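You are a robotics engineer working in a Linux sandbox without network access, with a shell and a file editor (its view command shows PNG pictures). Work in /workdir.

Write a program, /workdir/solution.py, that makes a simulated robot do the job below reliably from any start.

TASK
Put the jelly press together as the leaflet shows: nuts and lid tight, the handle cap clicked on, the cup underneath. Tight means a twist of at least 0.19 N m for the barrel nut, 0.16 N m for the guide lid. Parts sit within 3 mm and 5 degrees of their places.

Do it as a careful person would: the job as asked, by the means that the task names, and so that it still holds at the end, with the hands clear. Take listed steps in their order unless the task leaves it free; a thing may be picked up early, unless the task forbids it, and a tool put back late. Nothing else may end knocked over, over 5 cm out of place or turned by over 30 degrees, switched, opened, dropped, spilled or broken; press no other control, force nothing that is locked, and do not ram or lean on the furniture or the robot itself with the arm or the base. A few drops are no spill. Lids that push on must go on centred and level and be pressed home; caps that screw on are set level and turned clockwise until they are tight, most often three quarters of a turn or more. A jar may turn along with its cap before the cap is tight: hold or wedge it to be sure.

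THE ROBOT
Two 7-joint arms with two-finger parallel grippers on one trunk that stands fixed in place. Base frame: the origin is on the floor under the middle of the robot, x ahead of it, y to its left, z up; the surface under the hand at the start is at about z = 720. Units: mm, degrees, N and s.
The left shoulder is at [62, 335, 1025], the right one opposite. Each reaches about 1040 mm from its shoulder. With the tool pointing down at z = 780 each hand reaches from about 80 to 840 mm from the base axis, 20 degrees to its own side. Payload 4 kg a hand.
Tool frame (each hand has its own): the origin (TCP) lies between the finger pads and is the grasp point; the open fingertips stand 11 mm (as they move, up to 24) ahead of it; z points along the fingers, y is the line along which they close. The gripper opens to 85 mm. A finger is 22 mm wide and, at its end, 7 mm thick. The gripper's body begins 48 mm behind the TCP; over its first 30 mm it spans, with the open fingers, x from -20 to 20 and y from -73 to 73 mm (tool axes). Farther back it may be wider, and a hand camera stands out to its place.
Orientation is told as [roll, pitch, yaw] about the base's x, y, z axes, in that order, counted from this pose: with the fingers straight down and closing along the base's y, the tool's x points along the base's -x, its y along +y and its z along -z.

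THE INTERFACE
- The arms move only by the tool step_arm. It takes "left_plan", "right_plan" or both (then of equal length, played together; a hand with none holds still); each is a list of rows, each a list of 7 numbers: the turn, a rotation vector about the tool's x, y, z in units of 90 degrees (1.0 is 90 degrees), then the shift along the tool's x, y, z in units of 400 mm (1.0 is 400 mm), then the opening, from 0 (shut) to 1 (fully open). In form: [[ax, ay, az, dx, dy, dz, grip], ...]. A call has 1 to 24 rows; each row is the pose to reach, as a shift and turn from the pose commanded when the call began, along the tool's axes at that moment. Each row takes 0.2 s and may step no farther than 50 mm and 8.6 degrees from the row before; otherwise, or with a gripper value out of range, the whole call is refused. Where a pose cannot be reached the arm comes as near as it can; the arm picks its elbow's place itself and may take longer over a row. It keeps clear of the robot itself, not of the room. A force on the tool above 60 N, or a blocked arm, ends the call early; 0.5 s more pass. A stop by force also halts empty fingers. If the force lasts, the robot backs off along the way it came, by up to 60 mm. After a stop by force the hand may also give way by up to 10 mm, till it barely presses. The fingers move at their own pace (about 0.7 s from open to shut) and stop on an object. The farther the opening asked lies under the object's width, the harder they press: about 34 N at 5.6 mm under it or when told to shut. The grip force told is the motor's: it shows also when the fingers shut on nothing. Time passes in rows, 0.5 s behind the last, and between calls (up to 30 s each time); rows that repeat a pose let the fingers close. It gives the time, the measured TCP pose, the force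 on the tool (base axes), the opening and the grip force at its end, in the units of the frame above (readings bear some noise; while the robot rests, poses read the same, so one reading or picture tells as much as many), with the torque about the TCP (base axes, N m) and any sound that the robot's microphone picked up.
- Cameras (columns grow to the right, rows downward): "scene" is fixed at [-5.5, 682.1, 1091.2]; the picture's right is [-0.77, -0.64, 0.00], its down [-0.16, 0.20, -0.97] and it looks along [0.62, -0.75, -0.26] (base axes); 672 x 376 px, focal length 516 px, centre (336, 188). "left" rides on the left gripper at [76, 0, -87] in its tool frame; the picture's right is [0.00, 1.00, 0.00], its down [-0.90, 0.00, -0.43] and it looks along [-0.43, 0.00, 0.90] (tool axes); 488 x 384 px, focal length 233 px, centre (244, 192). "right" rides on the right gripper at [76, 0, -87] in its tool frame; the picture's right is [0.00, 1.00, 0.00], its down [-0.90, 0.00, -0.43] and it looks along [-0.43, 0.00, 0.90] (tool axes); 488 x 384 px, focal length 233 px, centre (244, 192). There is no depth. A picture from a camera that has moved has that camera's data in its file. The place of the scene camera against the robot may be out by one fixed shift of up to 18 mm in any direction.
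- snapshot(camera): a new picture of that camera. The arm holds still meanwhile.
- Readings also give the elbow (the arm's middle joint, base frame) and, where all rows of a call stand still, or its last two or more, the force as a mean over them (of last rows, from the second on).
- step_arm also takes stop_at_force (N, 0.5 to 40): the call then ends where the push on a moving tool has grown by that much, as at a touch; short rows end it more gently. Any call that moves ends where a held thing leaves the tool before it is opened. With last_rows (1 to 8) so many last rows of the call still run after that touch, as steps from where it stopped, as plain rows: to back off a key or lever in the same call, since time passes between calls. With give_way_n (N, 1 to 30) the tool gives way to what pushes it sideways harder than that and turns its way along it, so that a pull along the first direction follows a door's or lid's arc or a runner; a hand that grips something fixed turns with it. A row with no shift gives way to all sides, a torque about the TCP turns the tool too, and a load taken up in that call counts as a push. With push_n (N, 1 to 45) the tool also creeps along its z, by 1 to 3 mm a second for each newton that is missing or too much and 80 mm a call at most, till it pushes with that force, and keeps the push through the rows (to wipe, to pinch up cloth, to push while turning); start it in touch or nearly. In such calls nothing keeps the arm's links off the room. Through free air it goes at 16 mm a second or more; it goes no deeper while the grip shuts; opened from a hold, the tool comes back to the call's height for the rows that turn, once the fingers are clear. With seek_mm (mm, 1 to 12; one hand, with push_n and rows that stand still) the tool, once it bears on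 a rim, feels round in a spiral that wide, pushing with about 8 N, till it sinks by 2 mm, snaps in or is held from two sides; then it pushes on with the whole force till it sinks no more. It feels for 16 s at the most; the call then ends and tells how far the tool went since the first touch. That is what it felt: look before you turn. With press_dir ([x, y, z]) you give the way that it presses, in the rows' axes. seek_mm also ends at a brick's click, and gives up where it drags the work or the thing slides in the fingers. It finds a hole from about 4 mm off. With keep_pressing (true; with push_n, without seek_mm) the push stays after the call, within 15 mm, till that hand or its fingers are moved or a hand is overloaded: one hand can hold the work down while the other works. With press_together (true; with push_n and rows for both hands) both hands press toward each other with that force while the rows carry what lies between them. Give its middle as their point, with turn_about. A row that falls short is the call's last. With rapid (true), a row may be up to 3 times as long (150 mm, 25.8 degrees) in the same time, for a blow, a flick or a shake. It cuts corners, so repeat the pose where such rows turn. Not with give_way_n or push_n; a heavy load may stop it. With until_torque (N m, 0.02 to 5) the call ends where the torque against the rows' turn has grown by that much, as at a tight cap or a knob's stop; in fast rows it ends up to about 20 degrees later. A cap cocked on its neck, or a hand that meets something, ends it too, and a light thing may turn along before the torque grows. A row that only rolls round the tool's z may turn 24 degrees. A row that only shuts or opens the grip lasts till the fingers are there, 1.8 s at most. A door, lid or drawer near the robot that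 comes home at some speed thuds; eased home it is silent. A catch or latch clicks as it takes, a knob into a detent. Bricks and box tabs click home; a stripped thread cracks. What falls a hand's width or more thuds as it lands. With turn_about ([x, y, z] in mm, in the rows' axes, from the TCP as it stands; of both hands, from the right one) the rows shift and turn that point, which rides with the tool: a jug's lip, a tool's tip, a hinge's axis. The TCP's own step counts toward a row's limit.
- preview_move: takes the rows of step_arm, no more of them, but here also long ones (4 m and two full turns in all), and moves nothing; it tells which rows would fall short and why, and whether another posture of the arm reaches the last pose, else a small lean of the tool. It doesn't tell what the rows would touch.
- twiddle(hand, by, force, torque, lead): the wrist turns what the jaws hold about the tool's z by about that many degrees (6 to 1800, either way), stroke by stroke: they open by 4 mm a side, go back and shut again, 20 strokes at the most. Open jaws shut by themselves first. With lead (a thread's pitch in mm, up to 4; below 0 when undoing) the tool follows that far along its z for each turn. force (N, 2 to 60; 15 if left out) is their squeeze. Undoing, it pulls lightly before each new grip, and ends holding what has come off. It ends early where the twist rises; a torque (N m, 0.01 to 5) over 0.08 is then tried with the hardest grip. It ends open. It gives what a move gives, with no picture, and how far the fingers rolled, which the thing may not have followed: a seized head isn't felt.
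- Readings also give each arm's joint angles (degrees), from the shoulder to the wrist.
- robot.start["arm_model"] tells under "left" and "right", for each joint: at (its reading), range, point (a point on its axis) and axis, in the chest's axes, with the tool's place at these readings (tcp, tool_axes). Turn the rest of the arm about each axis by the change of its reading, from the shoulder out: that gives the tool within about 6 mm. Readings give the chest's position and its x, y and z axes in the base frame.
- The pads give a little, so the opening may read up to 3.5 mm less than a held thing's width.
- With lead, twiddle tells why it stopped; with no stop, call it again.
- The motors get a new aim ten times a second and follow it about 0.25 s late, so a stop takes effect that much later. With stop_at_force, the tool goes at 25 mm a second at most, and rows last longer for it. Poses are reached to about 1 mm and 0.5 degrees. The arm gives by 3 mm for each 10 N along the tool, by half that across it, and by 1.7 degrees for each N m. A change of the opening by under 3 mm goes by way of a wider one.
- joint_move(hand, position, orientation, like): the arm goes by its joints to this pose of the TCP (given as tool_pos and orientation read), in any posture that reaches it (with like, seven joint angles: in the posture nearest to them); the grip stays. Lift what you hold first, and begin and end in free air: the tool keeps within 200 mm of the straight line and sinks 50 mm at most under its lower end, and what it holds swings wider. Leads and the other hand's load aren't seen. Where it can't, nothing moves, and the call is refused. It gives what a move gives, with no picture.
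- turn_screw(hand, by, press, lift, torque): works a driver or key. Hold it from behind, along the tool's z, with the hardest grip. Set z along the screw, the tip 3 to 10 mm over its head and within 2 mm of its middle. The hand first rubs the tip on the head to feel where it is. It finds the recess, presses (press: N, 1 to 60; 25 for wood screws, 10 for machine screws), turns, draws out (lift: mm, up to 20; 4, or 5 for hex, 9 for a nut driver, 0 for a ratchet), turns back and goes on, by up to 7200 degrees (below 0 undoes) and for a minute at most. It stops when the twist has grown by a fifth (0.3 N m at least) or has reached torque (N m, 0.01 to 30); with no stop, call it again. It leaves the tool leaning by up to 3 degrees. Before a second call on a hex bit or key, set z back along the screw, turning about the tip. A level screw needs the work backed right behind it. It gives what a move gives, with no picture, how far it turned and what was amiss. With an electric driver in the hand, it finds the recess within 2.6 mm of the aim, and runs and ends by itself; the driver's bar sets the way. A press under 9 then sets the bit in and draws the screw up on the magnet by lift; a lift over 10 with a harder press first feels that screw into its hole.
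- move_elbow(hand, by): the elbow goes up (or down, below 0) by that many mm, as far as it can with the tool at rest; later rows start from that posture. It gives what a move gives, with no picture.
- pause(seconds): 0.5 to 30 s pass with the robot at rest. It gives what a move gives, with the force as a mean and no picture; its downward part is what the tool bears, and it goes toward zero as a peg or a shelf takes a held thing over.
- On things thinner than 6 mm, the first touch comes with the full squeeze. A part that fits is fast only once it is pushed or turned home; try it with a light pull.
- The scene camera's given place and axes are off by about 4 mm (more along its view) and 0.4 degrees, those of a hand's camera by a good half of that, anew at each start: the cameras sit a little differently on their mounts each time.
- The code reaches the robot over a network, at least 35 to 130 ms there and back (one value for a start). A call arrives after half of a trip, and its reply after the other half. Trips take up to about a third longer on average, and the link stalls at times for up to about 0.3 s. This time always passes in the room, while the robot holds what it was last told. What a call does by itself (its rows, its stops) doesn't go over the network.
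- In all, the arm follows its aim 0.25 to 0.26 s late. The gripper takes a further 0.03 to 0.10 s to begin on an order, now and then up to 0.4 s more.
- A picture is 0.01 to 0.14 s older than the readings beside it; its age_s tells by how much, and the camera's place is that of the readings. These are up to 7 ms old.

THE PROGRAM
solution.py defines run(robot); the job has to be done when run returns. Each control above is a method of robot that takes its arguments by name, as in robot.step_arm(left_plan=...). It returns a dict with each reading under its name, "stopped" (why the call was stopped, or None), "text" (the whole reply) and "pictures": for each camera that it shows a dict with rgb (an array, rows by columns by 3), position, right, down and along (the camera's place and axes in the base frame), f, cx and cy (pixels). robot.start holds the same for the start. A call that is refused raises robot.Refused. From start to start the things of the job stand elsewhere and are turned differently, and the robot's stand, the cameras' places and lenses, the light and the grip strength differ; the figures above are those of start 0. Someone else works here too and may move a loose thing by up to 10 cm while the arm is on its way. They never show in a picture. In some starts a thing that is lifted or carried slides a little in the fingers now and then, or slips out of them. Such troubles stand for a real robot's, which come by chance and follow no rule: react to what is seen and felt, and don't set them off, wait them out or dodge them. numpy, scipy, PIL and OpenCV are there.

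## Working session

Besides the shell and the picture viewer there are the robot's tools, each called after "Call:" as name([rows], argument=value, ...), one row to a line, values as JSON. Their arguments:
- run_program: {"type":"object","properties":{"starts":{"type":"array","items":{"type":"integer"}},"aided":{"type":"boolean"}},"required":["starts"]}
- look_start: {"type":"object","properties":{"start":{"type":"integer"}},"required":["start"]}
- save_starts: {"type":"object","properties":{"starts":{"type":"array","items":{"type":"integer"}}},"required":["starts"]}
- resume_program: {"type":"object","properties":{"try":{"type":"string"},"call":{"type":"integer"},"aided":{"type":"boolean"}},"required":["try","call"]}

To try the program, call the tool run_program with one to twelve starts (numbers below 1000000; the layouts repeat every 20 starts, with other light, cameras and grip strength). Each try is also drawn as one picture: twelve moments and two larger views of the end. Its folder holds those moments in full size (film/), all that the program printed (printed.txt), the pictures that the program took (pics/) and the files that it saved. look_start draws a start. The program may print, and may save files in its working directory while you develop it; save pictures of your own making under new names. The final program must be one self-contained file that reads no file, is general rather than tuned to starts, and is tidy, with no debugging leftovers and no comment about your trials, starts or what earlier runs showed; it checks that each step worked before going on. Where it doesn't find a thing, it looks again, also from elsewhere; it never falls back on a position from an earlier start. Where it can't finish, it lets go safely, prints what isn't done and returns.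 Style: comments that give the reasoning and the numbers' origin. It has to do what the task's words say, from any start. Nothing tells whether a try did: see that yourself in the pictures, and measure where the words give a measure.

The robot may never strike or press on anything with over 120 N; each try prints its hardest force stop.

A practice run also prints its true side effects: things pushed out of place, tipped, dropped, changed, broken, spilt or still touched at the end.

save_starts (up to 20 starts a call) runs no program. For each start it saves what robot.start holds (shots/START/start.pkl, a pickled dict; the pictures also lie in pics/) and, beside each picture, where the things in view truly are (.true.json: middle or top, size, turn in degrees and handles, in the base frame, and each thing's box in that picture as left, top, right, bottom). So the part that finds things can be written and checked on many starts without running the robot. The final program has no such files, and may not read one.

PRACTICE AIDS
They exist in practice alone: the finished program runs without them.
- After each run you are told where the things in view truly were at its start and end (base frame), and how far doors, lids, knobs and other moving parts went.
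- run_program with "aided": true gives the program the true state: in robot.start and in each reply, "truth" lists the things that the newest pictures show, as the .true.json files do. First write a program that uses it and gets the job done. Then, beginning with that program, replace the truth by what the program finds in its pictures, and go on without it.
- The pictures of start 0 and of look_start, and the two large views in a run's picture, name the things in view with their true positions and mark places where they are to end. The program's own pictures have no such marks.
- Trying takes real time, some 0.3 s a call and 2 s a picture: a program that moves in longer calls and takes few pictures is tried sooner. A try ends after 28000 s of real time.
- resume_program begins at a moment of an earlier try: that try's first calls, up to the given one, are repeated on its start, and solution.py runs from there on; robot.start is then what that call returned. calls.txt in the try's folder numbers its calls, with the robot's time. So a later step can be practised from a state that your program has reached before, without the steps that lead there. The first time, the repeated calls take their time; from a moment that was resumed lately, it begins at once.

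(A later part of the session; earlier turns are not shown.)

Call:
run_program(starts=[148,149,150,151,152,153,154,155,156,157,158,159])

```text
start 148: the program ran to its end; ended at 876 s after 498 calls; force stops 0; side effects: none; picture: runs/032_start148/film.png
truly, at the start (base frame, mm): press stand middle [450.0, 68.0, 779.0], turned -90.0 degrees; catch cup middle [296.0, -53.0, 741.0], turned 153.0 degrees; press barrel middle [514.0, 214.0, 750.0], turned 6.0 degrees; pierced basket middle [353.0, 238.0, 753.0], turned -129.0 degrees; plunger middle [384.0, -107.0, 784.0], turned -11.0 degrees; handle bar middle [218.0, -26.0, 727.0], turned -92.0 degrees; barrel nut middle [259.0, 152.0, 728.0], turned -61.0 degrees; barrel nut middle [566.0, -39.0, 728.0], turned 127.0 degrees; guide lid middle [489.0, -87.0, 736.0], turned -162.0 degrees; handle cap middle [329.0, 81.0, 728.0], turned 101.0 degrees; address label middle [568.0, 376.0, 795.0], turned -90.0 degrees; red tape gun middle [372.0, 373.0, 749.0], turned 2.0 degrees; label feeder middle [601.0, 376.0, 757.0], turned -90.0 degrees; leaflet middle [719.0, 81.0, 853.0], turned -92.0 degrees
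truly, at the end (base frame, mm): press stand middle [449.0, 68.0, 779.0], turned -90.0 degrees; catch cup middle [413.0, 68.0, 755.0], turned -90.0 degrees; press barrel middle [439.0, 69.0, 822.0], turned -90.0 degrees; pierced basket middle [440.0, 68.0, 828.0], turned -137.0 degrees; plunger middle [440.0, 69.0, 862.0], turned 1.0 degrees; handle bar middle [439.0, 69.0, 910.0], turned -90.0 degrees; barrel nut middle [440.0, 133.0, 830.0], turned -100.0 degrees; barrel nut middle [439.0, 3.0, 830.0], turned 110.0 degrees; guide lid middle [439.0, 69.0, 858.0], turned -150.0 degrees; handle cap middle [440.0, 69.0, 925.0], turned 89.0 degrees; address label middle [568.0, 376.0, 795.0], turned -90.0 degrees; red tape gun middle [372.0, 373.0, 749.0], turned 2.0 degrees; brown carton back wall middle [397.0, 576.0, 731.0], turned to 178.0 degrees (shut 90.0, open 0.0); brown carton back top flap middle [522.0, 576.0, 731.0], turned to 0.0 degrees (shut 90.0, open 0.0); label feeder middle [601.0, 376.0, 757.0], turned -90.0 degrees
truly, parts that move: brown carton right top flap turns from 90 (shut) to 0 (open) degrees: -0 at the start, -0 to -0 on the way, -0 at the end; brown carton right wall turns from 90 (shut) to 0 (open) degrees: 2 at the start, 2 to 2 on the way, 2 at the end; brown carton back top flap turns from 90 (shut) to 0 (open) degrees: 0 at the start, 0 to 0 on the way, 0 at the end; brown carton back wall turns from 90 (shut) to 0 (open) degrees: 178 at the start, 178 to 178 on the way, 178 at the end; brown carton right bottom flap turns from 90 (shut) to 0 (open) degrees: -0 at the start, -0 to -0 on the way, -0 at the end
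the cup is no longer where it was
The press is put together.

start 149: the program ran to its end; ended at 789 s after 492 calls; force stops 0; side effects: none; picture: runs/032_start149/film.png
truly, at the start (base frame, mm): press stand middle [504.0, 134.0, 779.0], turned -79.0 degrees; catch cup middle [334.0, -18.0, 741.0], turned -128.0 degrees; press barrel middle [474.0, 289.0, 750.0], turned 0.0 degrees; pierced basket middle [316.0, 317.0, 753.0], turned -85.0 degrees; plunger middle [436.0, -23.0, 784.0], turned 164.0 degrees; handle bar middle [361.0, 106.0, 727.0], turned -76.0 degrees; barrel nut middle [630.0, 102.0, 728.0], turned 0.0 degrees; barrel nut middle [320.0, 241.0, 728.0], turned 155.0 degrees; guide lid middle [573.0, -34.0, 736.0], turned -69.0 degrees; handle cap middle [361.0, 189.0, 728.0], turned 127.0 degrees; address label middle [618.0, 426.0, 795.0], turned -90.0 degrees; red tape gun middle [422.0, 423.0, 749.0], turned 2.0 degrees; label feeder middle [651.0, 426.0, 757.0], turned -90.0 degrees; leaflet middle [769.0, 128.0, 853.0], turned -90.0 degrees; brown carton right wall middle [447.0, 596.0, 724.0], turned to 2.0 degrees (shut 90.0, open 0.0)
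truly, at the end (base frame, mm): press stand middle [503.0, 134.0, 779.0], turned -79.0 degrees; catch cup middle [468.0, 128.0, 755.0], turned -79.0 degrees; press barrel middle [493.0, 132.0, 822.0], turned -79.0 degrees; plunger middle [493.0, 132.0, 862.0], turned -175.0 degrees; handle bar middle [493.0, 132.0, 910.0], turned -79.0 degrees; barrel nut middle [506.0, 69.0, 830.0], turned -27.0 degrees; barrel nut middle [481.0, 196.0, 830.0], turned 131.0 degrees; guide lid middle [493.0, 132.0, 858.0], turned -46.0 degrees; handle cap middle [493.0, 132.0, 925.0], turned 128.0 degrees; red tape gun middle [422.0, 423.0, 749.0], turned 2.0 degrees; address label middle [618.0, 426.0, 795.0], turned -90.0 degrees; brown carton back wall middle [447.0, 626.0, 731.0], turned to 178.0 degrees (shut 90.0, open 0.0); label feeder middle [651.0, 426.0, 757.0], turned -90.0 degrees; brown carton right bottom flap middle [326.0, 596.0, 724.0], turned to -0.0 degrees (shut 90.0, open 0.0); brown carton back bottom flap middle [322.0, 626.0, 731.0], turned to 0.0 degrees (shut 90.0, open 0.0); brown carton back top flap middle [572.0, 626.0, 731.0], turned to 0.0 degrees (shut 90.0, open 0.0)
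truly, parts that move: brown carton right wall turns from 90 (shut) to 0 (open) degrees: 2 at the start, 2 to 2 on the way, 2 at the end; brown carton back wall turns from 90 (shut) to 0 (open) degrees: 178 at the start, 178 to 178 on the way, 178 at the end; brown carton right bottom flap turns from 90 (shut) to 0 (open) degrees: -0 at the start, -0 to -0 on the way, -0 at the end; brown carton right top flap turns from 90 (shut) to 0 (open) degrees: -0 at the start, -0 to -0 on the way, -0 at the end; brown carton back bottom flap turns from 90 (shut) to 0 (open) degrees: 0 at the start, 0 to 0 on the way, 0 at the end; brown carton back top flap turns from 90 (shut) to 0 (open) degrees: 0 at the start, 0 to 0 on the way, 0 at the end
The press is put together.

start 150: the program ran to its end; ended at 1083 s after 563 calls; force stops 0; side effects: none; picture: runs/032_start150/film.png
truly, at the start (base frame, mm): press stand middle [561.0, -25.0, 779.0], turned -93.0 degrees; catch cup middle [358.0, -179.0, 741.0], turned 154.0 degrees; press barrel middle [548.0, 135.0, 750.0], turned 5.0 degrees; pierced basket middle [407.0, 88.0, 753.0], turned -110.0 degrees; plunger middle [450.0, -219.0, 784.0], turned -37.0 degrees; handle bar middle [343.0, -52.0, 727.0], turned -87.0 degrees; barrel nut middle [656.0, -197.0, 728.0], turned -21.0 degrees; barrel nut middle [562.0, -148.0, 728.0], turned -3.0 degrees; guide lid middle [554.0, -210.0, 736.0], turned 170.0 degrees; handle cap middle [398.0, 161.0, 728.0], turned 134.0 degrees; red tape gun middle [471.0, 273.0, 749.0], turned 2.0 degrees; address label middle [668.0, 276.0, 795.0], turned -90.0 degrees; leaflet middle [817.0, -22.0, 853.0], turned -90.0 degrees; label feeder middle [701.0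, 276.0, 757.0], turned -90.0 degrees
truly, at the end (base frame, mm): press stand middle [562.0, -24.0, 779.0], turned -94.0 degrees; catch cup middle [526.0, -21.0, 755.0], turned -94.0 degrees; press barrel middle [552.0, -22.0, 822.0], turned -83.0 degrees; pierced basket middle [552.0, -23.0, 828.0], turned -122.0 degrees; plunger middle [553.0, -22.0, 862.0], turned -9.0 degrees; handle bar middle [552.0, -22.0, 910.0], turned -95.0 degrees; barrel nut middle [547.0, -88.0, 830.0], turned -52.0 degrees; barrel nut middle [557.0, 41.0, 830.0], turned -13.0 degrees; guide lid middle [552.0, -22.0, 858.0], turned -161.0 degrees; handle cap middle [553.0, -22.0, 925.0], turned 120.0 degrees; brown carton back wall middle [497.0, 476.0, 731.0], turned to 178.0 degrees (shut 90.0, open 0.0); brown carton back bottom flap middle [371.0, 476.0, 731.0], turned to 0.0 degrees (shut 90.0, open 0.0); brown carton right bottom flap middle [375.0, 446.0, 724.0], turned to -0.0 degrees (shut 90.0, open 0.0); brown carton left wall middle [497.0, 646.0, 728.0], turned to 2.0 degrees (shut 90.0, open 0.0); red tape gun middle [471.0, 273.0, 749.0], turned 2.0 degrees; brown carton left bottom flap middle [375.0, 646.0, 728.0], turned to 0.0 degrees (shut 90.0, open 0.0)
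truly, parts that move: brown carton right bottom flap turns from 90 (shut) to 0 (open) degrees: -0 at the start, -0 to -0 on the way, -0 at the end; brown carton right wall turns from 90 (shut) to 0 (open) degrees: 2 at the start, 2 to 2 on the way, 2 at the end; brown carton back top flap turns from 90 (shut) to 0 (open) degrees: 0 at the start, 0 to 0 on the way, 0 at the end; brown carton back wall turns from 90 (shut) to 0 (open) degrees: 178 at the start, 178 to 178 on the way, 178 at the end; brown carton back bottom flap turns from 90 (shut) to 0 (open) degrees: 0 at the start, 0 to 0 on the way, 0 at the end; brown carton front bottom flap turns from 90 (shut) to 0 (open) degrees: 0 at the start, 0 to 0 on the way, 0 at the end; brown carton right top flap turns from 90 (shut) to 0 (open) degrees: -0 at the start, -0 to -0 on the way, -0 at the end; brown carton left wall turns from 90 (shut) to 0 (open) degrees: 2 at the start, 2 to 2 on the way, 2 at the end
reaching for the barrel: stopped in row 11 (left hand): the force on the tool changed by as much as was asked; the commanded pose now lies on the row's line, as far along as the tool got
the barrel stays 16 mm above its seat
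The press is put together.

start 151: the program ran to its end; ended at 837 s after 488 calls; force stops 0; side effects: none; picture: runs/032_start151/film.png
truly, at the start (base frame, mm): press stand middle [584.0, 99.0, 779.0], turned -90.0 degrees; catch cup middle [436.0, -40.0, 741.0], turned 33.0 degrees; press barrel middle [588.0, -42.0, 750.0], turned -6.0 degrees; pierced basket middle [454.0, 175.0, 753.0], turned 178.0 degrees; plunger middle [733.0, -15.0, 784.0], turned 27.0 degrees; handle bar middle [558.0, 267.0, 727.0], turned 9.0 degrees; barrel nut middle [397.0, 139.0, 728.0], turned -67.0 degrees; barrel nut middle [644.0, 304.0, 728.0], turned 174.0 degrees; guide lid middle [668.0, 234.0, 736.0], turned -96.0 degrees; handle cap middle [477.0, 238.0, 728.0], turned -141.0 degrees; red tape gun middle [522.0, 423.0, 749.0], turned 2.0 degrees; address label middle [718.0, 426.0, 795.0], turned -90.0 degrees; label feeder middle [751.0, 426.0, 757.0], turned -90.0 degrees; brown carton right bottom flap middle [426.0, 596.0, 724.0], turned to -0.0 degrees (shut 90.0, open 0.0); brown carton right wall middle [547.0, 596.0, 724.0], turned to 2.0 degrees (shut 90.0, open 0.0)
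truly, at the end (base frame, mm): press stand middle [584.0, 99.0, 779.0], turned -90.0 degrees; catch cup middle [548.0, 99.0, 755.0], turned -90.0 degrees; press barrel middle [574.0, 99.0, 822.0], turned -89.0 degrees; plunger middle [574.0, 99.0, 862.0], turned 37.0 degrees; handle bar middle [573.0, 98.0, 910.0], turned -90.0 degrees; barrel nut middle [574.0, 34.0, 830.0], turned -113.0 degrees; barrel nut middle [574.0, 164.0, 830.0], turned 141.0 degrees; guide lid middle [574.0, 99.0, 858.0], turned -107.0 degrees; handle cap middle [574.0, 99.0, 925.0], turned -144.0 degrees; red tape gun middle [522.0, 423.0, 749.0], turned 2.0 degrees; address label middle [718.0, 426.0, 795.0], turned -90.0 degrees
truly, parts that move: brown carton right bottom flap turns from 90 (shut) to 0 (open) degrees: -0 at the start, -0 to -0 on the way, -0 at the end; brown carton right wall turns from 90 (shut) to 0 (open) degrees: 2 at the start, 2 to 2 on the way, 2 at the end; brown carton back bottom flap turns from 90 (shut) to 0 (open) degrees: 0 at the start, 0 to 0 on the way, 0 at the end; brown carton back wall turns from 90 (shut) to 0 (open) degrees: 178 at the start, 178 to 178 on the way, 178 at the end; brown carton right top flap turns from 90 (shut) to 0 (open) degrees: -0 at the start, -0 to -0 on the way, -0 at the end; brown carton back top flap turns from 90 (shut) to 0 (open) degrees: 0 at the start, 0 to 0 on the way, 0 at the end
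the cap is no longer where it was
The press is put together.

start 152: the program ran to its end; ended at 873 s after 477 calls; force stops 0; side effects: none; picture: runs/032_start152/film.png
truly, at the start (base frame, mm): press stand middle [638.0, 119.0, 779.0], turned -83.0 degrees; catch cup middle [479.0, -29.0, 741.0], turned -86.0 degrees; press barrel middle [645.0, 295.0, 750.0], turned -9.0 degrees; pierced basket middle [470.0, 170.0, 753.0], turned 145.0 degrees; plunger middle [392.0, 175.0, 784.0], turned -39.0 degrees; handle bar middle [404.0, 80.0, 727.0], turned 29.0 degrees; barrel nut middle [455.0, 295.0, 728.0], turned -136.0 degrees; barrel nut middle [480.0, 91.0, 728.0], turned 16.0 degrees; guide lid middle [635.0, -50.0, 736.0], turned -173.0 degrees; handle cap middle [435.0, 248.0, 728.0], turned 19.0 degrees; red tape gun middle [522.0, 423.0, 749.0], turned 2.0 degrees; address label middle [718.0, 426.0, 795.0], turned -90.0 degrees; brown carton right wall middle [547.0, 596.0, 724.0], turned to 2.0 degrees (shut 90.0, open 0.0); label feeder middle [751.0, 426.0, 757.0], turned -90.0 degrees; brown carton back wall middle [547.0, 626.0, 731.0], turned to 178.0 degrees (shut 90.0, open 0.0); brown carton right bottom flap middle [426.0, 596.0, 724.0], turned to -0.0 degrees (shut 90.0, open 0.0)
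truly, at the end (base frame, mm): press stand middle [638.0, 119.0, 779.0], turned -83.0 degrees; catch cup middle [602.0, 113.0, 755.0], turned -83.0 degrees; press barrel middle [629.0, 117.0, 822.0], turned -83.0 degrees; plunger middle [629.0, 117.0, 862.0], turned -41.0 degrees; handle bar middle [629.0, 117.0, 910.0], turned 97.0 degrees; barrel nut middle [636.0, 53.0, 830.0], turned 174.0 degrees; barrel nut middle [620.0, 182.0, 830.0], turned 9.0 degrees; guide lid middle [629.0, 117.0, 858.0], turned -154.0 degrees; handle cap middle [629.0, 117.0, 925.0], turned 17.0 degrees; red tape gun middle [522.0, 423.0, 749.0], turned 2.0 degrees; brown carton back wall middle [547.0, 626.0, 731.0], turned to 178.0 degrees (shut 90.0, open 0.0)
truly, parts that move: brown carton right wall turns from 90 (shut) to 0 (open) degrees: 2 at the start, 2 to 2 on the way, 2 at the end; brown carton back wall turns from 90 (shut) to 0 (open) degrees: 178 at the start, 178 to 178 on the way, 178 at the end; brown carton right bottom flap turns from 90 (shut) to 0 (open) degrees: -0 at the start, -0 to -0 on the way, -0 at the end; brown carton back bottom flap turns from 90 (shut) to 0 (open) degrees: 0 at the start, 0 to 0 on the way, 0 at the end; brown carton right top flap turns from 90 (shut) to 0 (open) degrees: -0 at the start, -0 to -0 on the way, -0 at the end
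the barrel is no longer where it was
The press is put together.

start 153: the program ran to its end; ended at 774 s after 438 calls; force stops 0; side effects: none; picture: runs/032_start153/film.png
truly, at the start (base frame, mm): press stand middle [628.0, 130.0, 779.0], turned -88.0 degrees; catch cup middle [469.0, -30.0, 741.0], turned -90.0 degrees; press barrel middle [641.0, 297.0, 750.0], turned 1.0 degrees; pierced basket middle [435.0, 310.0, 753.0], turned -167.0 degrees; plunger middle [503.0, 49.0, 784.0], turned -66.0 degrees; handle bar middle [416.0, 66.0, 727.0], turned 95.0 degrees; barrel nut middle [504.0, 305.0, 728.0], turned -34.0 degrees; barrel nut middle [616.0, -48.0, 728.0], turned 112.0 degrees; guide lid middle [700.0, -15.0, 736.0], turned -178.0 degrees; handle cap middle [505.0, 151.0, 728.0], turned -88.0 degrees; red tape gun middle [521.0, 423.0, 749.0], turned 2.0 degrees; address label middle [718.0, 426.0, 795.0], turned -90.0 degrees; brown carton right bottom flap middle [425.0, 596.0, 724.0], turned to -0.0 degrees (shut 90.0, open 0.0); brown carton right wall middle [547.0, 596.0, 724.0], turned to 2.0 degrees (shut 90.0, open 0.0); brown carton back bottom flap middle [421.0, 626.0, 731.0], turned to 0.0 degrees (shut 90.0, open 0.0); brown carton back wall middle [547.0, 626.0, 731.0], turned to 178.0 degrees (shut 90.0, open 0.0)
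truly, at the end (base frame, mm): press stand middle [627.0, 129.0, 779.0], turned -88.0 degrees; catch cup middle [592.0, 129.0, 755.0], turned -88.0 degrees; press barrel middle [617.0, 129.0, 822.0], turned -88.0 degrees; plunger middle [617.0, 129.0, 862.0], turned -50.0 degrees; handle bar middle [618.0, 129.0, 910.0], turned 92.0 degrees; barrel nut middle [615.0, 194.0, 830.0], turned -66.0 degrees; barrel nut middle [620.0, 64.0, 830.0], turned 98.0 degrees; guide lid middle [617.0, 129.0, 858.0], turned -164.0 degrees; handle cap middle [617.0, 129.0, 925.0], turned -96.0 degrees; red tape gun middle [521.0, 423.0, 749.0], turned 2.0 degrees; brown carton right bottom flap middle [425.0, 596.0, 724.0], turned to -0.0 degrees (shut 90.0, open 0.0); brown carton back bottom flap middle [421.0, 626.0, 731.0], turned to 0.0 degrees (shut 90.0, open 0.0); brown carton right wall middle [547.0, 596.0, 724.0], turned to 2.0 degrees (shut 90.0, open 0.0); brown carton back wall middle [547.0, 626.0, 731.0], turned to 178.0 degrees (shut 90.0, open 0.0); address label middle [718.0, 426.0, 795.0], turned -90.0 degrees; brown carton back top flap middle [672.0, 626.0, 731.0], turned to 0.0 degrees (shut 90.0, open 0.0)
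truly, parts that move: brown carton right bottom flap turns from 90 (shut) to 0 (open) degrees: -0 at the start, -0 to -0 on the way, -0 at the end; brown carton right wall turns from 90 (shut) to 0 (open) degrees: 2 at the start, 2 to 2 on the way, 2 at the end; brown carton back bottom flap turns from 90 (shut) to 0 (open) degrees: 0 at the start, 0 to 0 on the way, 0 at the end; brown carton back wall turns from 90 (shut) to 0 (open) degrees: 178 at the start, 178 to 178 on the way, 178 at the end; brown carton right top flap turns from 90 (shut) to 0 (open) degrees: -0 at the start, -0 to -0 on the way, -0 at the end; brown carton back top flap turns from 90 (shut) to 0 (open) degrees: 0 at the start, 0 to 0 on the way, 0 at the end
The press is put together.

start 154: the program ran to its end; ended at 917 s after 519 calls; force stops 0; side effects: none; picture: runs/032_start154/film.png
truly, at the start (base frame, mm): press stand middle [468.0, -52.0, 779.0], turned -77.0 degrees; catch cup middle [395.0, -223.0, 741.0], turned -89.0 degrees; press barrel middle [564.0, 123.0, 750.0], turned 17.0 degrees; pierced basket middle [368.0, 107.0, 753.0], turned 41.0 degrees; plunger middle [622.0, -24.0, 784.0], turned -20.0 degrees; handle bar middle [297.0, -123.0, 727.0], turned 125.0 degrees; barrel nut middle [312.0, -21.0, 728.0], turned 136.0 degrees; barrel nut middle [604.0, -92.0, 728.0], turned -143.0 degrees; guide lid middle [580.0, -203.0, 736.0], turned -105.0 degrees; handle cap middle [290.0, 133.0, 728.0], turned 117.0 degrees; address label middle [618.0, 276.0, 795.0], turned -90.0 degrees; red tape gun middle [421.0, 273.0, 749.0], turned 2.0 degrees; label feeder middle [651.0, 276.0, 757.0], turned -90.0 degrees; brown carton right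 wall middle [447.0, 446.0, 724.0], turned to 2.0 degrees (shut 90.0, open 0.0); brown carton right top flap middle [568.0, 446.0, 724.0], turned to -0.0 degrees (shut 90.0, open 0.0); brown carton back wall middle [447.0, 476.0, 731.0], turned to 178.0 degrees (shut 90.0, open 0.0)
truly, at the end (base frame, mm): press stand middle [468.0, -52.0, 779.0], turned -77.0 degrees; catch cup middle [433.0, -60.0, 755.0], turned -77.0 degrees; press barrel middle [458.0, -55.0, 822.0], turned -77.0 degrees; plunger middle [458.0, -55.0, 862.0], turned -13.0 degrees; handle bar middle [458.0, -54.0, 910.0], turned 103.0 degrees; barrel nut middle [444.0, 9.0, 830.0], turned 131.0 degrees; barrel nut middle [472.0, -118.0, 830.0], turned -167.0 degrees; guide lid middle [458.0, -55.0, 858.0], turned -79.0 degrees; handle cap middle [458.0, -55.0, 925.0], turned 76.0 degrees; brown carton back wall middle [447.0, 476.0, 731.0], turned to 178.0 degrees (shut 90.0, open 0.0); brown carton right wall middle [447.0, 446.0, 724.0], turned to 2.0 degrees (shut 90.0, open 0.0); brown carton back bottom flap middle [321.0, 476.0, 731.0], turned to 0.0 degrees (shut 90.0, open 0.0); brown carton back top flap middle [572.0, 476.0, 731.0], turned to 0.0 degrees (shut 90.0, open 0.0); brown carton right bottom flap middle [325.0, 446.0, 724.0], turned to -0.0 degrees (shut 90.0, open 0.0); brown carton left wall middle [447.0, 646.0, 728.0], turned to 2.0 degrees (shut 90.0, open 0.0); red tape gun middle [421.0, 273.0, 749.0], turned 2.0 degrees
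truly, parts that move: brown carton right wall turns from 90 (shut) to 0 (open) degrees: 2 at the start, 2 to 2 on the way, 2 at the end; brown carton right top flap turns from 90 (shut) to 0 (open) degrees: -0 at the start, -0 to -0 on the way, -0 at the end; brown carton back wall turns from 90 (shut) to 0 (open) degrees: 178 at the start, 178 to 178 on the way, 178 at the end; brown carton right bottom flap turns from 90 (shut) to 0 (open) degrees: -0 at the start, -0 to -0 on the way, -0 at the end; brown carton back top flap turns from 90 (shut) to 0 (open) degrees: 0 at the start, 0 to 0 on the way, 0 at the end; brown carton back bottom flap turns from 90 (shut) to 0 (open) degrees: 0 at the start, 0 to 0 on the way, 0 at the end; brown carton left wall turns from 90 (shut) to 0 (open) degrees: 2 at the start, 2 to 2 on the way, 2 at the end
the cup is no longer where it was
The press is put together.

start 155: the program ran to its end; ended at 895 s after 485 calls; force stops 0; side effects: none; picture: runs/032_start155/film.png
truly, at the start (base frame, mm): press stand middle [454.0, 3.0, 779.0], turned -85.0 degrees; catch cup middle [257.0, -144.0, 741.0], turned 46.0 degrees; press barrel middle [519.0, 189.0, 750.0], turned 6.0 degrees; pierced basket middle [304.0, 177.0, 753.0], turned 150.0 degrees; plunger middle [378.0, -140.0, 784.0], turned 68.0 degrees; handle bar middle [276.0, -22.0, 727.0], turned 0.0 degrees; barrel nut middle [369.0, 139.0, 728.0], turned 72.0 degrees; barrel nut middle [588.0, -50.0, 728.0], turned 127.0 degrees; guide lid middle [523.0, -141.0, 736.0], turned 12.0 degrees; handle cap middle [571.0, 81.0, 728.0], turned -20.0 degrees; address label middle [568.0, 326.0, 795.0], turned -90.0 degrees; red tape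 gun middle [372.0, 323.0, 749.0], turned 2.0 degrees; leaflet middle [756.0, 37.0, 853.0], turned -91.0 degrees; label feeder middle [601.0, 326.0, 757.0], turned -90.0 degrees
truly, at the end (base frame, mm): press stand middle [455.0, 3.0, 779.0], turned -85.0 degrees; catch cup middle [419.0, -1.0, 755.0], turned -85.0 degrees; press barrel middle [444.0, 1.0, 822.0], turned -85.0 degrees; plunger middle [445.0, 2.0, 862.0], turned 87.0 degrees; handle bar middle [445.0, 1.0, 910.0], turned 95.0 degrees; barrel nut middle [439.0, 67.0, 830.0], turned 43.0 degrees; barrel nut middle [450.0, -63.0, 830.0], turned 95.0 degrees; guide lid middle [444.0, 1.0, 858.0], turned 37.0 degrees; handle cap middle [445.0, 2.0, 925.0], turned -25.0 degrees; address label middle [568.0, 326.0, 795.0], turned -90.0 degrees; red tape gun middle [372.0, 323.0, 749.0], turned 2.0 degrees; label feeder middle [601.0, 326.0, 757.0], turned -90.0 degrees; leaflet middle [749.0, 616.0, 853.0], turned -90.0 degrees
truly, parts that move: brown carton right top flap turns from 90 (shut) to 0 (open) degrees: -0 at the start, -0 to -0 on the way, -0 at the end; brown carton back top flap turns from 90 (shut) to 0 (open) degrees: 0 at the start, 0 to 0 on the way, 0 at the end; brown carton right wall turns from 90 (shut) to 0 (open) degrees: 2 at the start, 2 to 2 on the way, 2 at the end; brown carton back wall turns from 90 (shut) to 0 (open) degrees: 178 at the start, 178 to 178 on the way, 178 at the end; brown carton right bottom flap turns from 90 (shut) to 0 (open) degrees: -0 at the start, -0 to -0 on the way, -0 at the end; brown carton back bottom flap turns from 90 (shut) to 0 (open) degrees: 0 at the start, 0 to 0 on the way, 0 at the end
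carrying the cup: stopped in row 12 (left hand): the held thing left the tool; the commanded pose is now the measured one
The press is put together.

start 156: the program ran to its end; ended at 791 s after 477 calls; force stops 0; side effects: none; picture: runs/032_start156/film.png
truly, at the start (base frame, mm): press stand middle [518.0, 22.0, 779.0], turned -173.0 degrees; catch cup middle [358.0, -136.0, 741.0], turned -92.0 degrees; press barrel middle [428.0, 182.0, 750.0], turned -159.0 degrees; pierced basket middle [363.0, 30.0, 753.0], turned 135.0 degrees; plunger middle [491.0, -122.0, 784.0], turned 96.0 degrees; handle bar middle [441.0, -138.0, 727.0], turned 89.0 degrees; barrel nut middle [293.0, 50.0, 728.0], turned -156.0 degrees; barrel nut middle [315.0, 105.0, 728.0], turned -23.0 degrees; guide lid middle [585.0, -154.0, 736.0], turned 26.0 degrees; handle cap middle [396.0, -67.0, 728.0], turned 156.0 degrees; red tape gun middle [422.0, 323.0, 749.0], turned 2.0 degrees; address label middle [618.0, 326.0, 795.0], turned -90.0 degrees; leaflet middle [748.0, 37.0, 853.0], turned -90.0 degrees; label feeder middle [651.0, 326.0, 757.0], turned -90.0 degrees
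truly, at the end (base frame, mm): press stand middle [518.0, 22.0, 779.0], turned -173.0 degrees; catch cup middle [514.0, 57.0, 755.0], turned -173.0 degrees; press barrel middle [516.0, 32.0, 822.0], turned -173.0 degrees; plunger middle [516.0, 32.0, 862.0], turned 105.0 degrees; handle bar middle [517.0, 32.0, 910.0], turned 6.0 degrees; barrel nut middle [452.0, 24.0, 830.0], turned -175.0 degrees; barrel nut middle [581.0, 39.0, 830.0], turned -41.0 degrees; guide lid middle [516.0, 32.0, 858.0], turned 54.0 degrees; handle cap middle [516.0, 32.0, 925.0], turned 163.0 degrees; brown carton back wall middle [447.0, 526.0, 731.0], turned to 178.0 degrees (shut 90.0, open 0.0); red tape gun middle [422.0, 323.0, 749.0], turned 2.0 degrees; address label middle [618.0, 326.0, 795.0], turned -90.0 degrees; brown carton back top flap middle [572.0, 526.0, 731.0], turned to 0.0 degrees (shut 90.0, open 0.0); brown carton left wall middle [447.0, 696.0, 728.0], turned to 2.0 degrees (shut 90.0, open 0.0); label feeder middle [651.0, 326.0, 757.0], turned -90.0 degrees; brown carton left top flap middle [568.0, 696.0, 728.0], turned to 0.0 degrees (shut 90.0, open 0.0)
truly, parts that move: brown carton right top flap turns from 90 (shut) to 0 (open) degrees: -0 at the start, -0 to -0 on the way, -0 at the end; brown carton right wall turns from 90 (shut) to 0 (open) degrees: 2 at the start, 2 to 2 on the way, 2 at the end; brown carton back wall turns from 90 (shut) to 0 (open) degrees: 178 at the start, 178 to 178 on the way, 178 at the end; brown carton back bottom flap turns from 90 (shut) to 0 (open) degrees: 0 at the start, 0 to 0 on the way, 0 at the end; brown carton right bottom flap turns from 90 (shut) to 0 (open) degrees: -0 at the start, -0 to -0 on the way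, -0 at the end; brown carton back top flap turns from 90 (shut) to 0 (open) degrees: 0 at the start, 0 to 0 on the way, 0 at the end; brown carton left top flap turns from 90 (shut) to 0 (open) degrees: 0 at the start, 0 to 0 on the way, 0 at the end; brown carton left wall turns from 90 (shut) to 0 (open) degrees: 2 at the start, 2 to 2 on the way, 2 at the end
The press is put together.

start 157: the program ran to its end; ended at 1014 s after 569 calls; force stops 0; side effects: none; picture: runs/032_start157/film.png
truly, at the start (base frame, mm): press stand middle [500.0, 68.0, 779.0], turned -90.0 degrees; catch cup middle [338.0, -46.0, 741.0], turned 52.0 degrees; press barrel middle [522.0, 246.0, 750.0], turned 1.0 degrees; pierced basket middle [387.0, 216.0, 753.0], turned -136.0 degrees; plunger middle [507.0, -115.0, 784.0], turned -98.0 degrees; handle bar middle [308.0, 240.0, 727.0], turned 90.0 degrees; barrel nut middle [636.0, 137.0, 728.0], turned -113.0 degrees; barrel nut middle [441.0, -111.0, 728.0], turned -78.0 degrees; guide lid middle [602.0, -89.0, 736.0], turned -8.0 degrees; handle cap middle [319.0, 133.0, 728.0], turned 166.0 degrees; address label middle [618.0, 376.0, 795.0], turned -90.0 degrees; red tape gun middle [421.0, 373.0, 749.0], turned 2.0 degrees; label feeder middle [651.0, 376.0, 757.0], turned -90.0 degrees; leaflet middle [783.0, 82.0, 853.0], turned -93.0 degrees; brown carton right wall middle [447.0, 546.0, 724.0], turned to 2.0 degrees (shut 90.0, open 0.0); brown carton right top flap middle [568.0, 546.0, 724.0], turned to -0.0 degrees (shut 90.0, open 0.0)
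truly, at the end (base frame, mm): press stand middle [500.0, 69.0, 779.0], turned -90.0 degrees; catch cup middle [464.0, 69.0, 755.0], turned -89.0 degrees; press barrel middle [490.0, 68.0, 822.0], turned -90.0 degrees; pierced basket middle [490.0, 69.0, 828.0], turned -146.0 degrees; plunger middle [490.0, 68.0, 862.0], turned -88.0 degrees; handle bar middle [489.0, 69.0, 910.0], turned 90.0 degrees; barrel nut middle [490.0, 134.0, 830.0], turned -154.0 degrees; barrel nut middle [490.0, 4.0, 830.0], turned -95.0 degrees; guide lid middle [490.0, 68.0, 858.0], turned 24.0 degrees; handle cap middle [490.0, 68.0, 925.0], turned 156.0 degrees; red tape gun middle [421.0, 373.0, 749.0], turned 2.0 degrees; address label middle [618.0, 376.0, 795.0], turned -90.0 degrees; brown carton back wall middle [447.0, 576.0, 731.0], turned to 178.0 degrees (shut 90.0, open 0.0); brown carton back top flap middle [572.0, 576.0, 731.0], turned to 0.0 degrees (shut 90.0, open 0.0); label feeder middle [651.0, 376.0, 757.0], turned -90.0 degrees
truly, parts that move: brown carton right wall turns from 90 (shut) to 0 (open) degrees: 2 at the start, 2 to 2 on the way, 2 at the end; brown carton right top flap turns from 90 (shut) to 0 (open) degrees: -0 at the start, -0 to -0 on the way, -0 at the end; brown carton back wall turns from 90 (shut) to 0 (open) degrees: 178 at the start, 178 to 178 on the way, 178 at the end; brown carton right bottom flap turns from 90 (shut) to 0 (open) degrees: -0 at the start, -0 to -0 on the way, -0 at the end; brown carton back bottom flap turns from 90 (shut) to 0 (open) degrees: 0 at the start, 0 to 0 on the way, 0 at the end; brown carton back top flap turns from 90 (shut) to 0 (open) degrees: 0 at the start, 0 to 0 on the way, 0 at the end
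the cup has left the fingers
The press is put together.

start 158: the program ran to its end; ended at 796 s after 472 calls; force stops 0; side effects: none; picture: runs/032_start158/film.png
truly, at the start (base frame, mm): press stand middle [450.0, -32.0, 779.0], turned -90.0 degrees; catch cup middle [296.0, -143.0, 741.0], turned -95.0 degrees; press barrel middle [477.0, 135.0, 750.0], turned 18.0 degrees; pierced basket middle [263.0, 153.0, 753.0], turned -24.0 degrees; plunger middle [425.0, -184.0, 784.0], turned 31.0 degrees; handle bar middle [265.0, -22.0, 727.0], turned -84.0 degrees; barrel nut middle [572.0, -56.0, 728.0], turned 155.0 degrees; barrel nut middle [336.0, -74.0, 728.0], turned 131.0 degrees; guide lid middle [554.0, -174.0, 736.0], turned 49.0 degrees; handle cap middle [576.0, 14.0, 728.0], turned 178.0 degrees; address label middle [568.0, 276.0, 795.0], turned -90.0 degrees; red tape gun middle [371.0, 273.0, 749.0], turned 2.0 degrees; label feeder middle [601.0, 276.0, 757.0], turned -90.0 degrees; leaflet middle [719.0, -28.0, 853.0], turned -90.0 degrees
truly, at the end (base frame, mm): press stand middle [450.0, -32.0, 779.0], turned -90.0 degrees; catch cup middle [414.0, -32.0, 755.0], turned -90.0 degrees; press barrel middle [439.0, -32.0, 822.0], turned -90.0 degrees; plunger middle [439.0, -32.0, 862.0], turned 46.0 degrees; handle bar middle [440.0, -32.0, 910.0], turned -90.0 degrees; barrel nut middle [439.0, -97.0, 830.0], turned 118.0 degrees; barrel nut middle [440.0, 33.0, 830.0], turned 111.0 degrees; guide lid middle [439.0, -32.0, 858.0], turned 79.0 degrees; handle cap middle [439.0, -32.0, 925.0], turned 168.0 degrees; address label middle [568.0, 276.0, 795.0], turned -90.0 degrees; red tape gun middle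 [371.0, 273.0, 749.0], turned 2.0 degrees; label feeder middle [601.0, 276.0, 757.0], turned -90.0 degrees; leaflet middle [748.0, 566.0, 853.0], turned -90.0 degrees
truly, parts that move: brown carton right wall turns from 90 (shut) to 0 (open) degrees: 2 at the start, 2 to 2 on the way, 2 at the end; brown carton back top flap turns from 90 (shut) to 0 (open) degrees: 0 at the start, 0 to 0 on the way, 0 at the end; brown carton right top flap turns from 90 (shut) to 0 (open) degrees: -0 at the start, -0 to -0 on the way, -0 at the end; brown carton back wall turns from 90 (shut) to 0 (open) degrees: 178 at the start, 178 to 178 on the way, 178 at the end; brown carton back bottom flap turns from 90 (shut) to 0 (open) degrees: 0 at the start, 0 to 0 on the way, 0 at the end; brown carton right bottom flap turns from 90 (shut) to 0 (open) degrees: -0 at the start, -0 to -0 on the way, -0 at the end
The press is put together.

start 159: the program ran to its end; ended at 1334 s after 643 calls; force stops 0; side effects: none; picture: runs/032_start159/film.png
truly, at the start (base frame, mm): press stand middle [576.0, 17.0, 779.0], turned -138.0 degrees; catch cup middle [375.0, 35.0, 741.0], turned 118.0 degrees; press barrel middle [699.0, 138.0, 750.0], turned -56.0 degrees; pierced basket middle [601.0, 252.0, 753.0], turned 54.0 degrees; plunger middle [736.0, -28.0, 784.0], turned 73.0 degrees; handle bar middle [444.0, 115.0, 727.0], turned 149.0 degrees; barrel nut middle [422.0, -38.0, 728.0], turned 40.0 degrees; barrel nut middle [507.0, 190.0, 728.0], turned -27.0 degrees; guide lid middle [570.0, -196.0, 736.0], turned 46.0 degrees; handle cap middle [477.0, 155.0, 728.0], turned 19.0 degrees; red tape gun middle [739.0, 284.0, 749.0], turned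 -43.0 degrees; leaflet middle [796.0, -184.0, 853.0], turned -136.0 degrees; address label middle [880.0, 147.0, 795.0], turned -135.0 degrees
truly, at the end (base frame, mm): press stand middle [576.0, 17.0, 779.0], turned -138.0 degrees; catch cup middle [553.0, 44.0, 755.0], turned -138.0 degrees; press barrel middle [570.0, 25.0, 822.0], turned -138.0 degrees; plunger middle [570.0, 25.0, 862.0], turned 82.0 degrees; handle bar middle [571.0, 25.0, 910.0], turned -138.0 degrees; barrel nut middle [521.0, -19.0, 830.0], turned 14.0 degrees; barrel nut middle [618.0, 68.0, 830.0], turned -49.0 degrees; guide lid middle [570.0, 25.0, 858.0], turned 72.0 degrees; handle cap middle [570.0, 25.0, 925.0], turned 1.0 degrees
truly, parts that move: brown carton right wall turns from 90 (shut) to 0 (open) degrees: 2 at the start, 2 to 2 on the way, 2 at the end; brown carton back wall turns from 90 (shut) to 0 (open) degrees: 178 at the start, 178 to 178 on the way, 178 at the end; brown carton right top flap turns from 90 (shut) to 0 (open) degrees: -0 at the start, -0 to -0 on the way, -0 at the end; brown carton right bottom flap turns from 90 (shut) to 0 (open) degrees: -0 at the start, -0 to -0 on the way, -0 at the end; brown carton back top flap turns from 90 (shut) to 0 (open) degrees: 0 at the start, 0 to 0 on the way, 0 at the end; brown carton back bottom flap turns from 90 (shut) to 0 (open) degrees: 0 at the start, 0 to 0 on the way, 0 at the end
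carrying the barrel: stopped in row 1 (left hand): the held thing left the tool; the commanded pose is now the measured one
the barrel is no longer where it was
carrying the basket: stopped in row 9 (left hand): the held thing left the tool; the commanded pose is now the measured one
carrying the cup: stopped in row 16 (right hand): the held thing left the tool; the commanded pose is now the measured one
carrying the cup: stopped in row 9 (right hand): the held thing left the tool; the commanded pose is now the measured one
The press is put together.
```

```bash
cd /workdir && ls runs | tail -20 && ls runs/032_start150 && cat runs/032_start150/printed.txt && ls runs/032_start150/pics | head -100 && wc -l runs/032_start150/calls.txt
```

```text
031_start140
031_start141
031_start142
031_start143
031_start144
031_start145
031_start146
031_start147
032_start148
032_start149
032_start150
032_start151
032_start152
032_start153
032_start154
032_start155
032_start156
032_start157
032_start158
032_start159
calls.txt
film
film.png
pics
printed.txt
solution.py
reaching for the barrel: stopped in row 11 (left hand): the force on the tool changed by as much as was asked; the commanded pose now lies on the row's line, as far along as the tool got
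the barrel stays 16 mm above its seat
The press is put together.
000_left.json
000_left.png
000_right.json
000_right.png
000_scene.json
000_scene.png
008_left.json
008_left.png
011_left.json
011_left.png
020_right.json
020_right.png
024_right.json
024_right.png
028_right.json
028_right.png
032_right.json
032_right.png
035_right.json
035_right.png
039_right.json
039_right.png
047_left.json
047_left.png
051_left.json
051_left.png
054_left.json
054_left.png
058_left.json
058_left.png
063_left.json
063_left.png
070_left.json
070_left.png
073_left.json
073_left.png
077_left.json
077_left.png
083_left.json
083_left.png
086_left.json
086_left.png
089_left.json
089_left.png
093_left.json
093_left.png
098_left.json
098_left.png
103_left.json
103_left.png
108_left.json
108_left.png
139_left.json
139_left.png
142_left.json
142_left.png
145_left.json
145_left.png
150_left.json
150_left.png
153_left.json
153_left.png
156_left.json
156_left.png
160_left.json
160_left.png
165_left.json
165_left.png
172_left.json
172_left.png
177_left.json
177_left.png
190_left.json
190_left.png
198_right.json
198_right.png
206_right.json
206_right.png
210_right.json
210_right.png
222_right.json
222_right.png
294_right.json
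294_right.png
301_right.json
301_right.png
306_right.json
306_right.png
318_right.json
318_right.png
406_right.json
406_right.png
413_right.json
413_right.png
417_right.json
417_right.png
430_right.json
430_right.png
434_right.json
434_right.png
563 runs/032_start150/calls.txt
```

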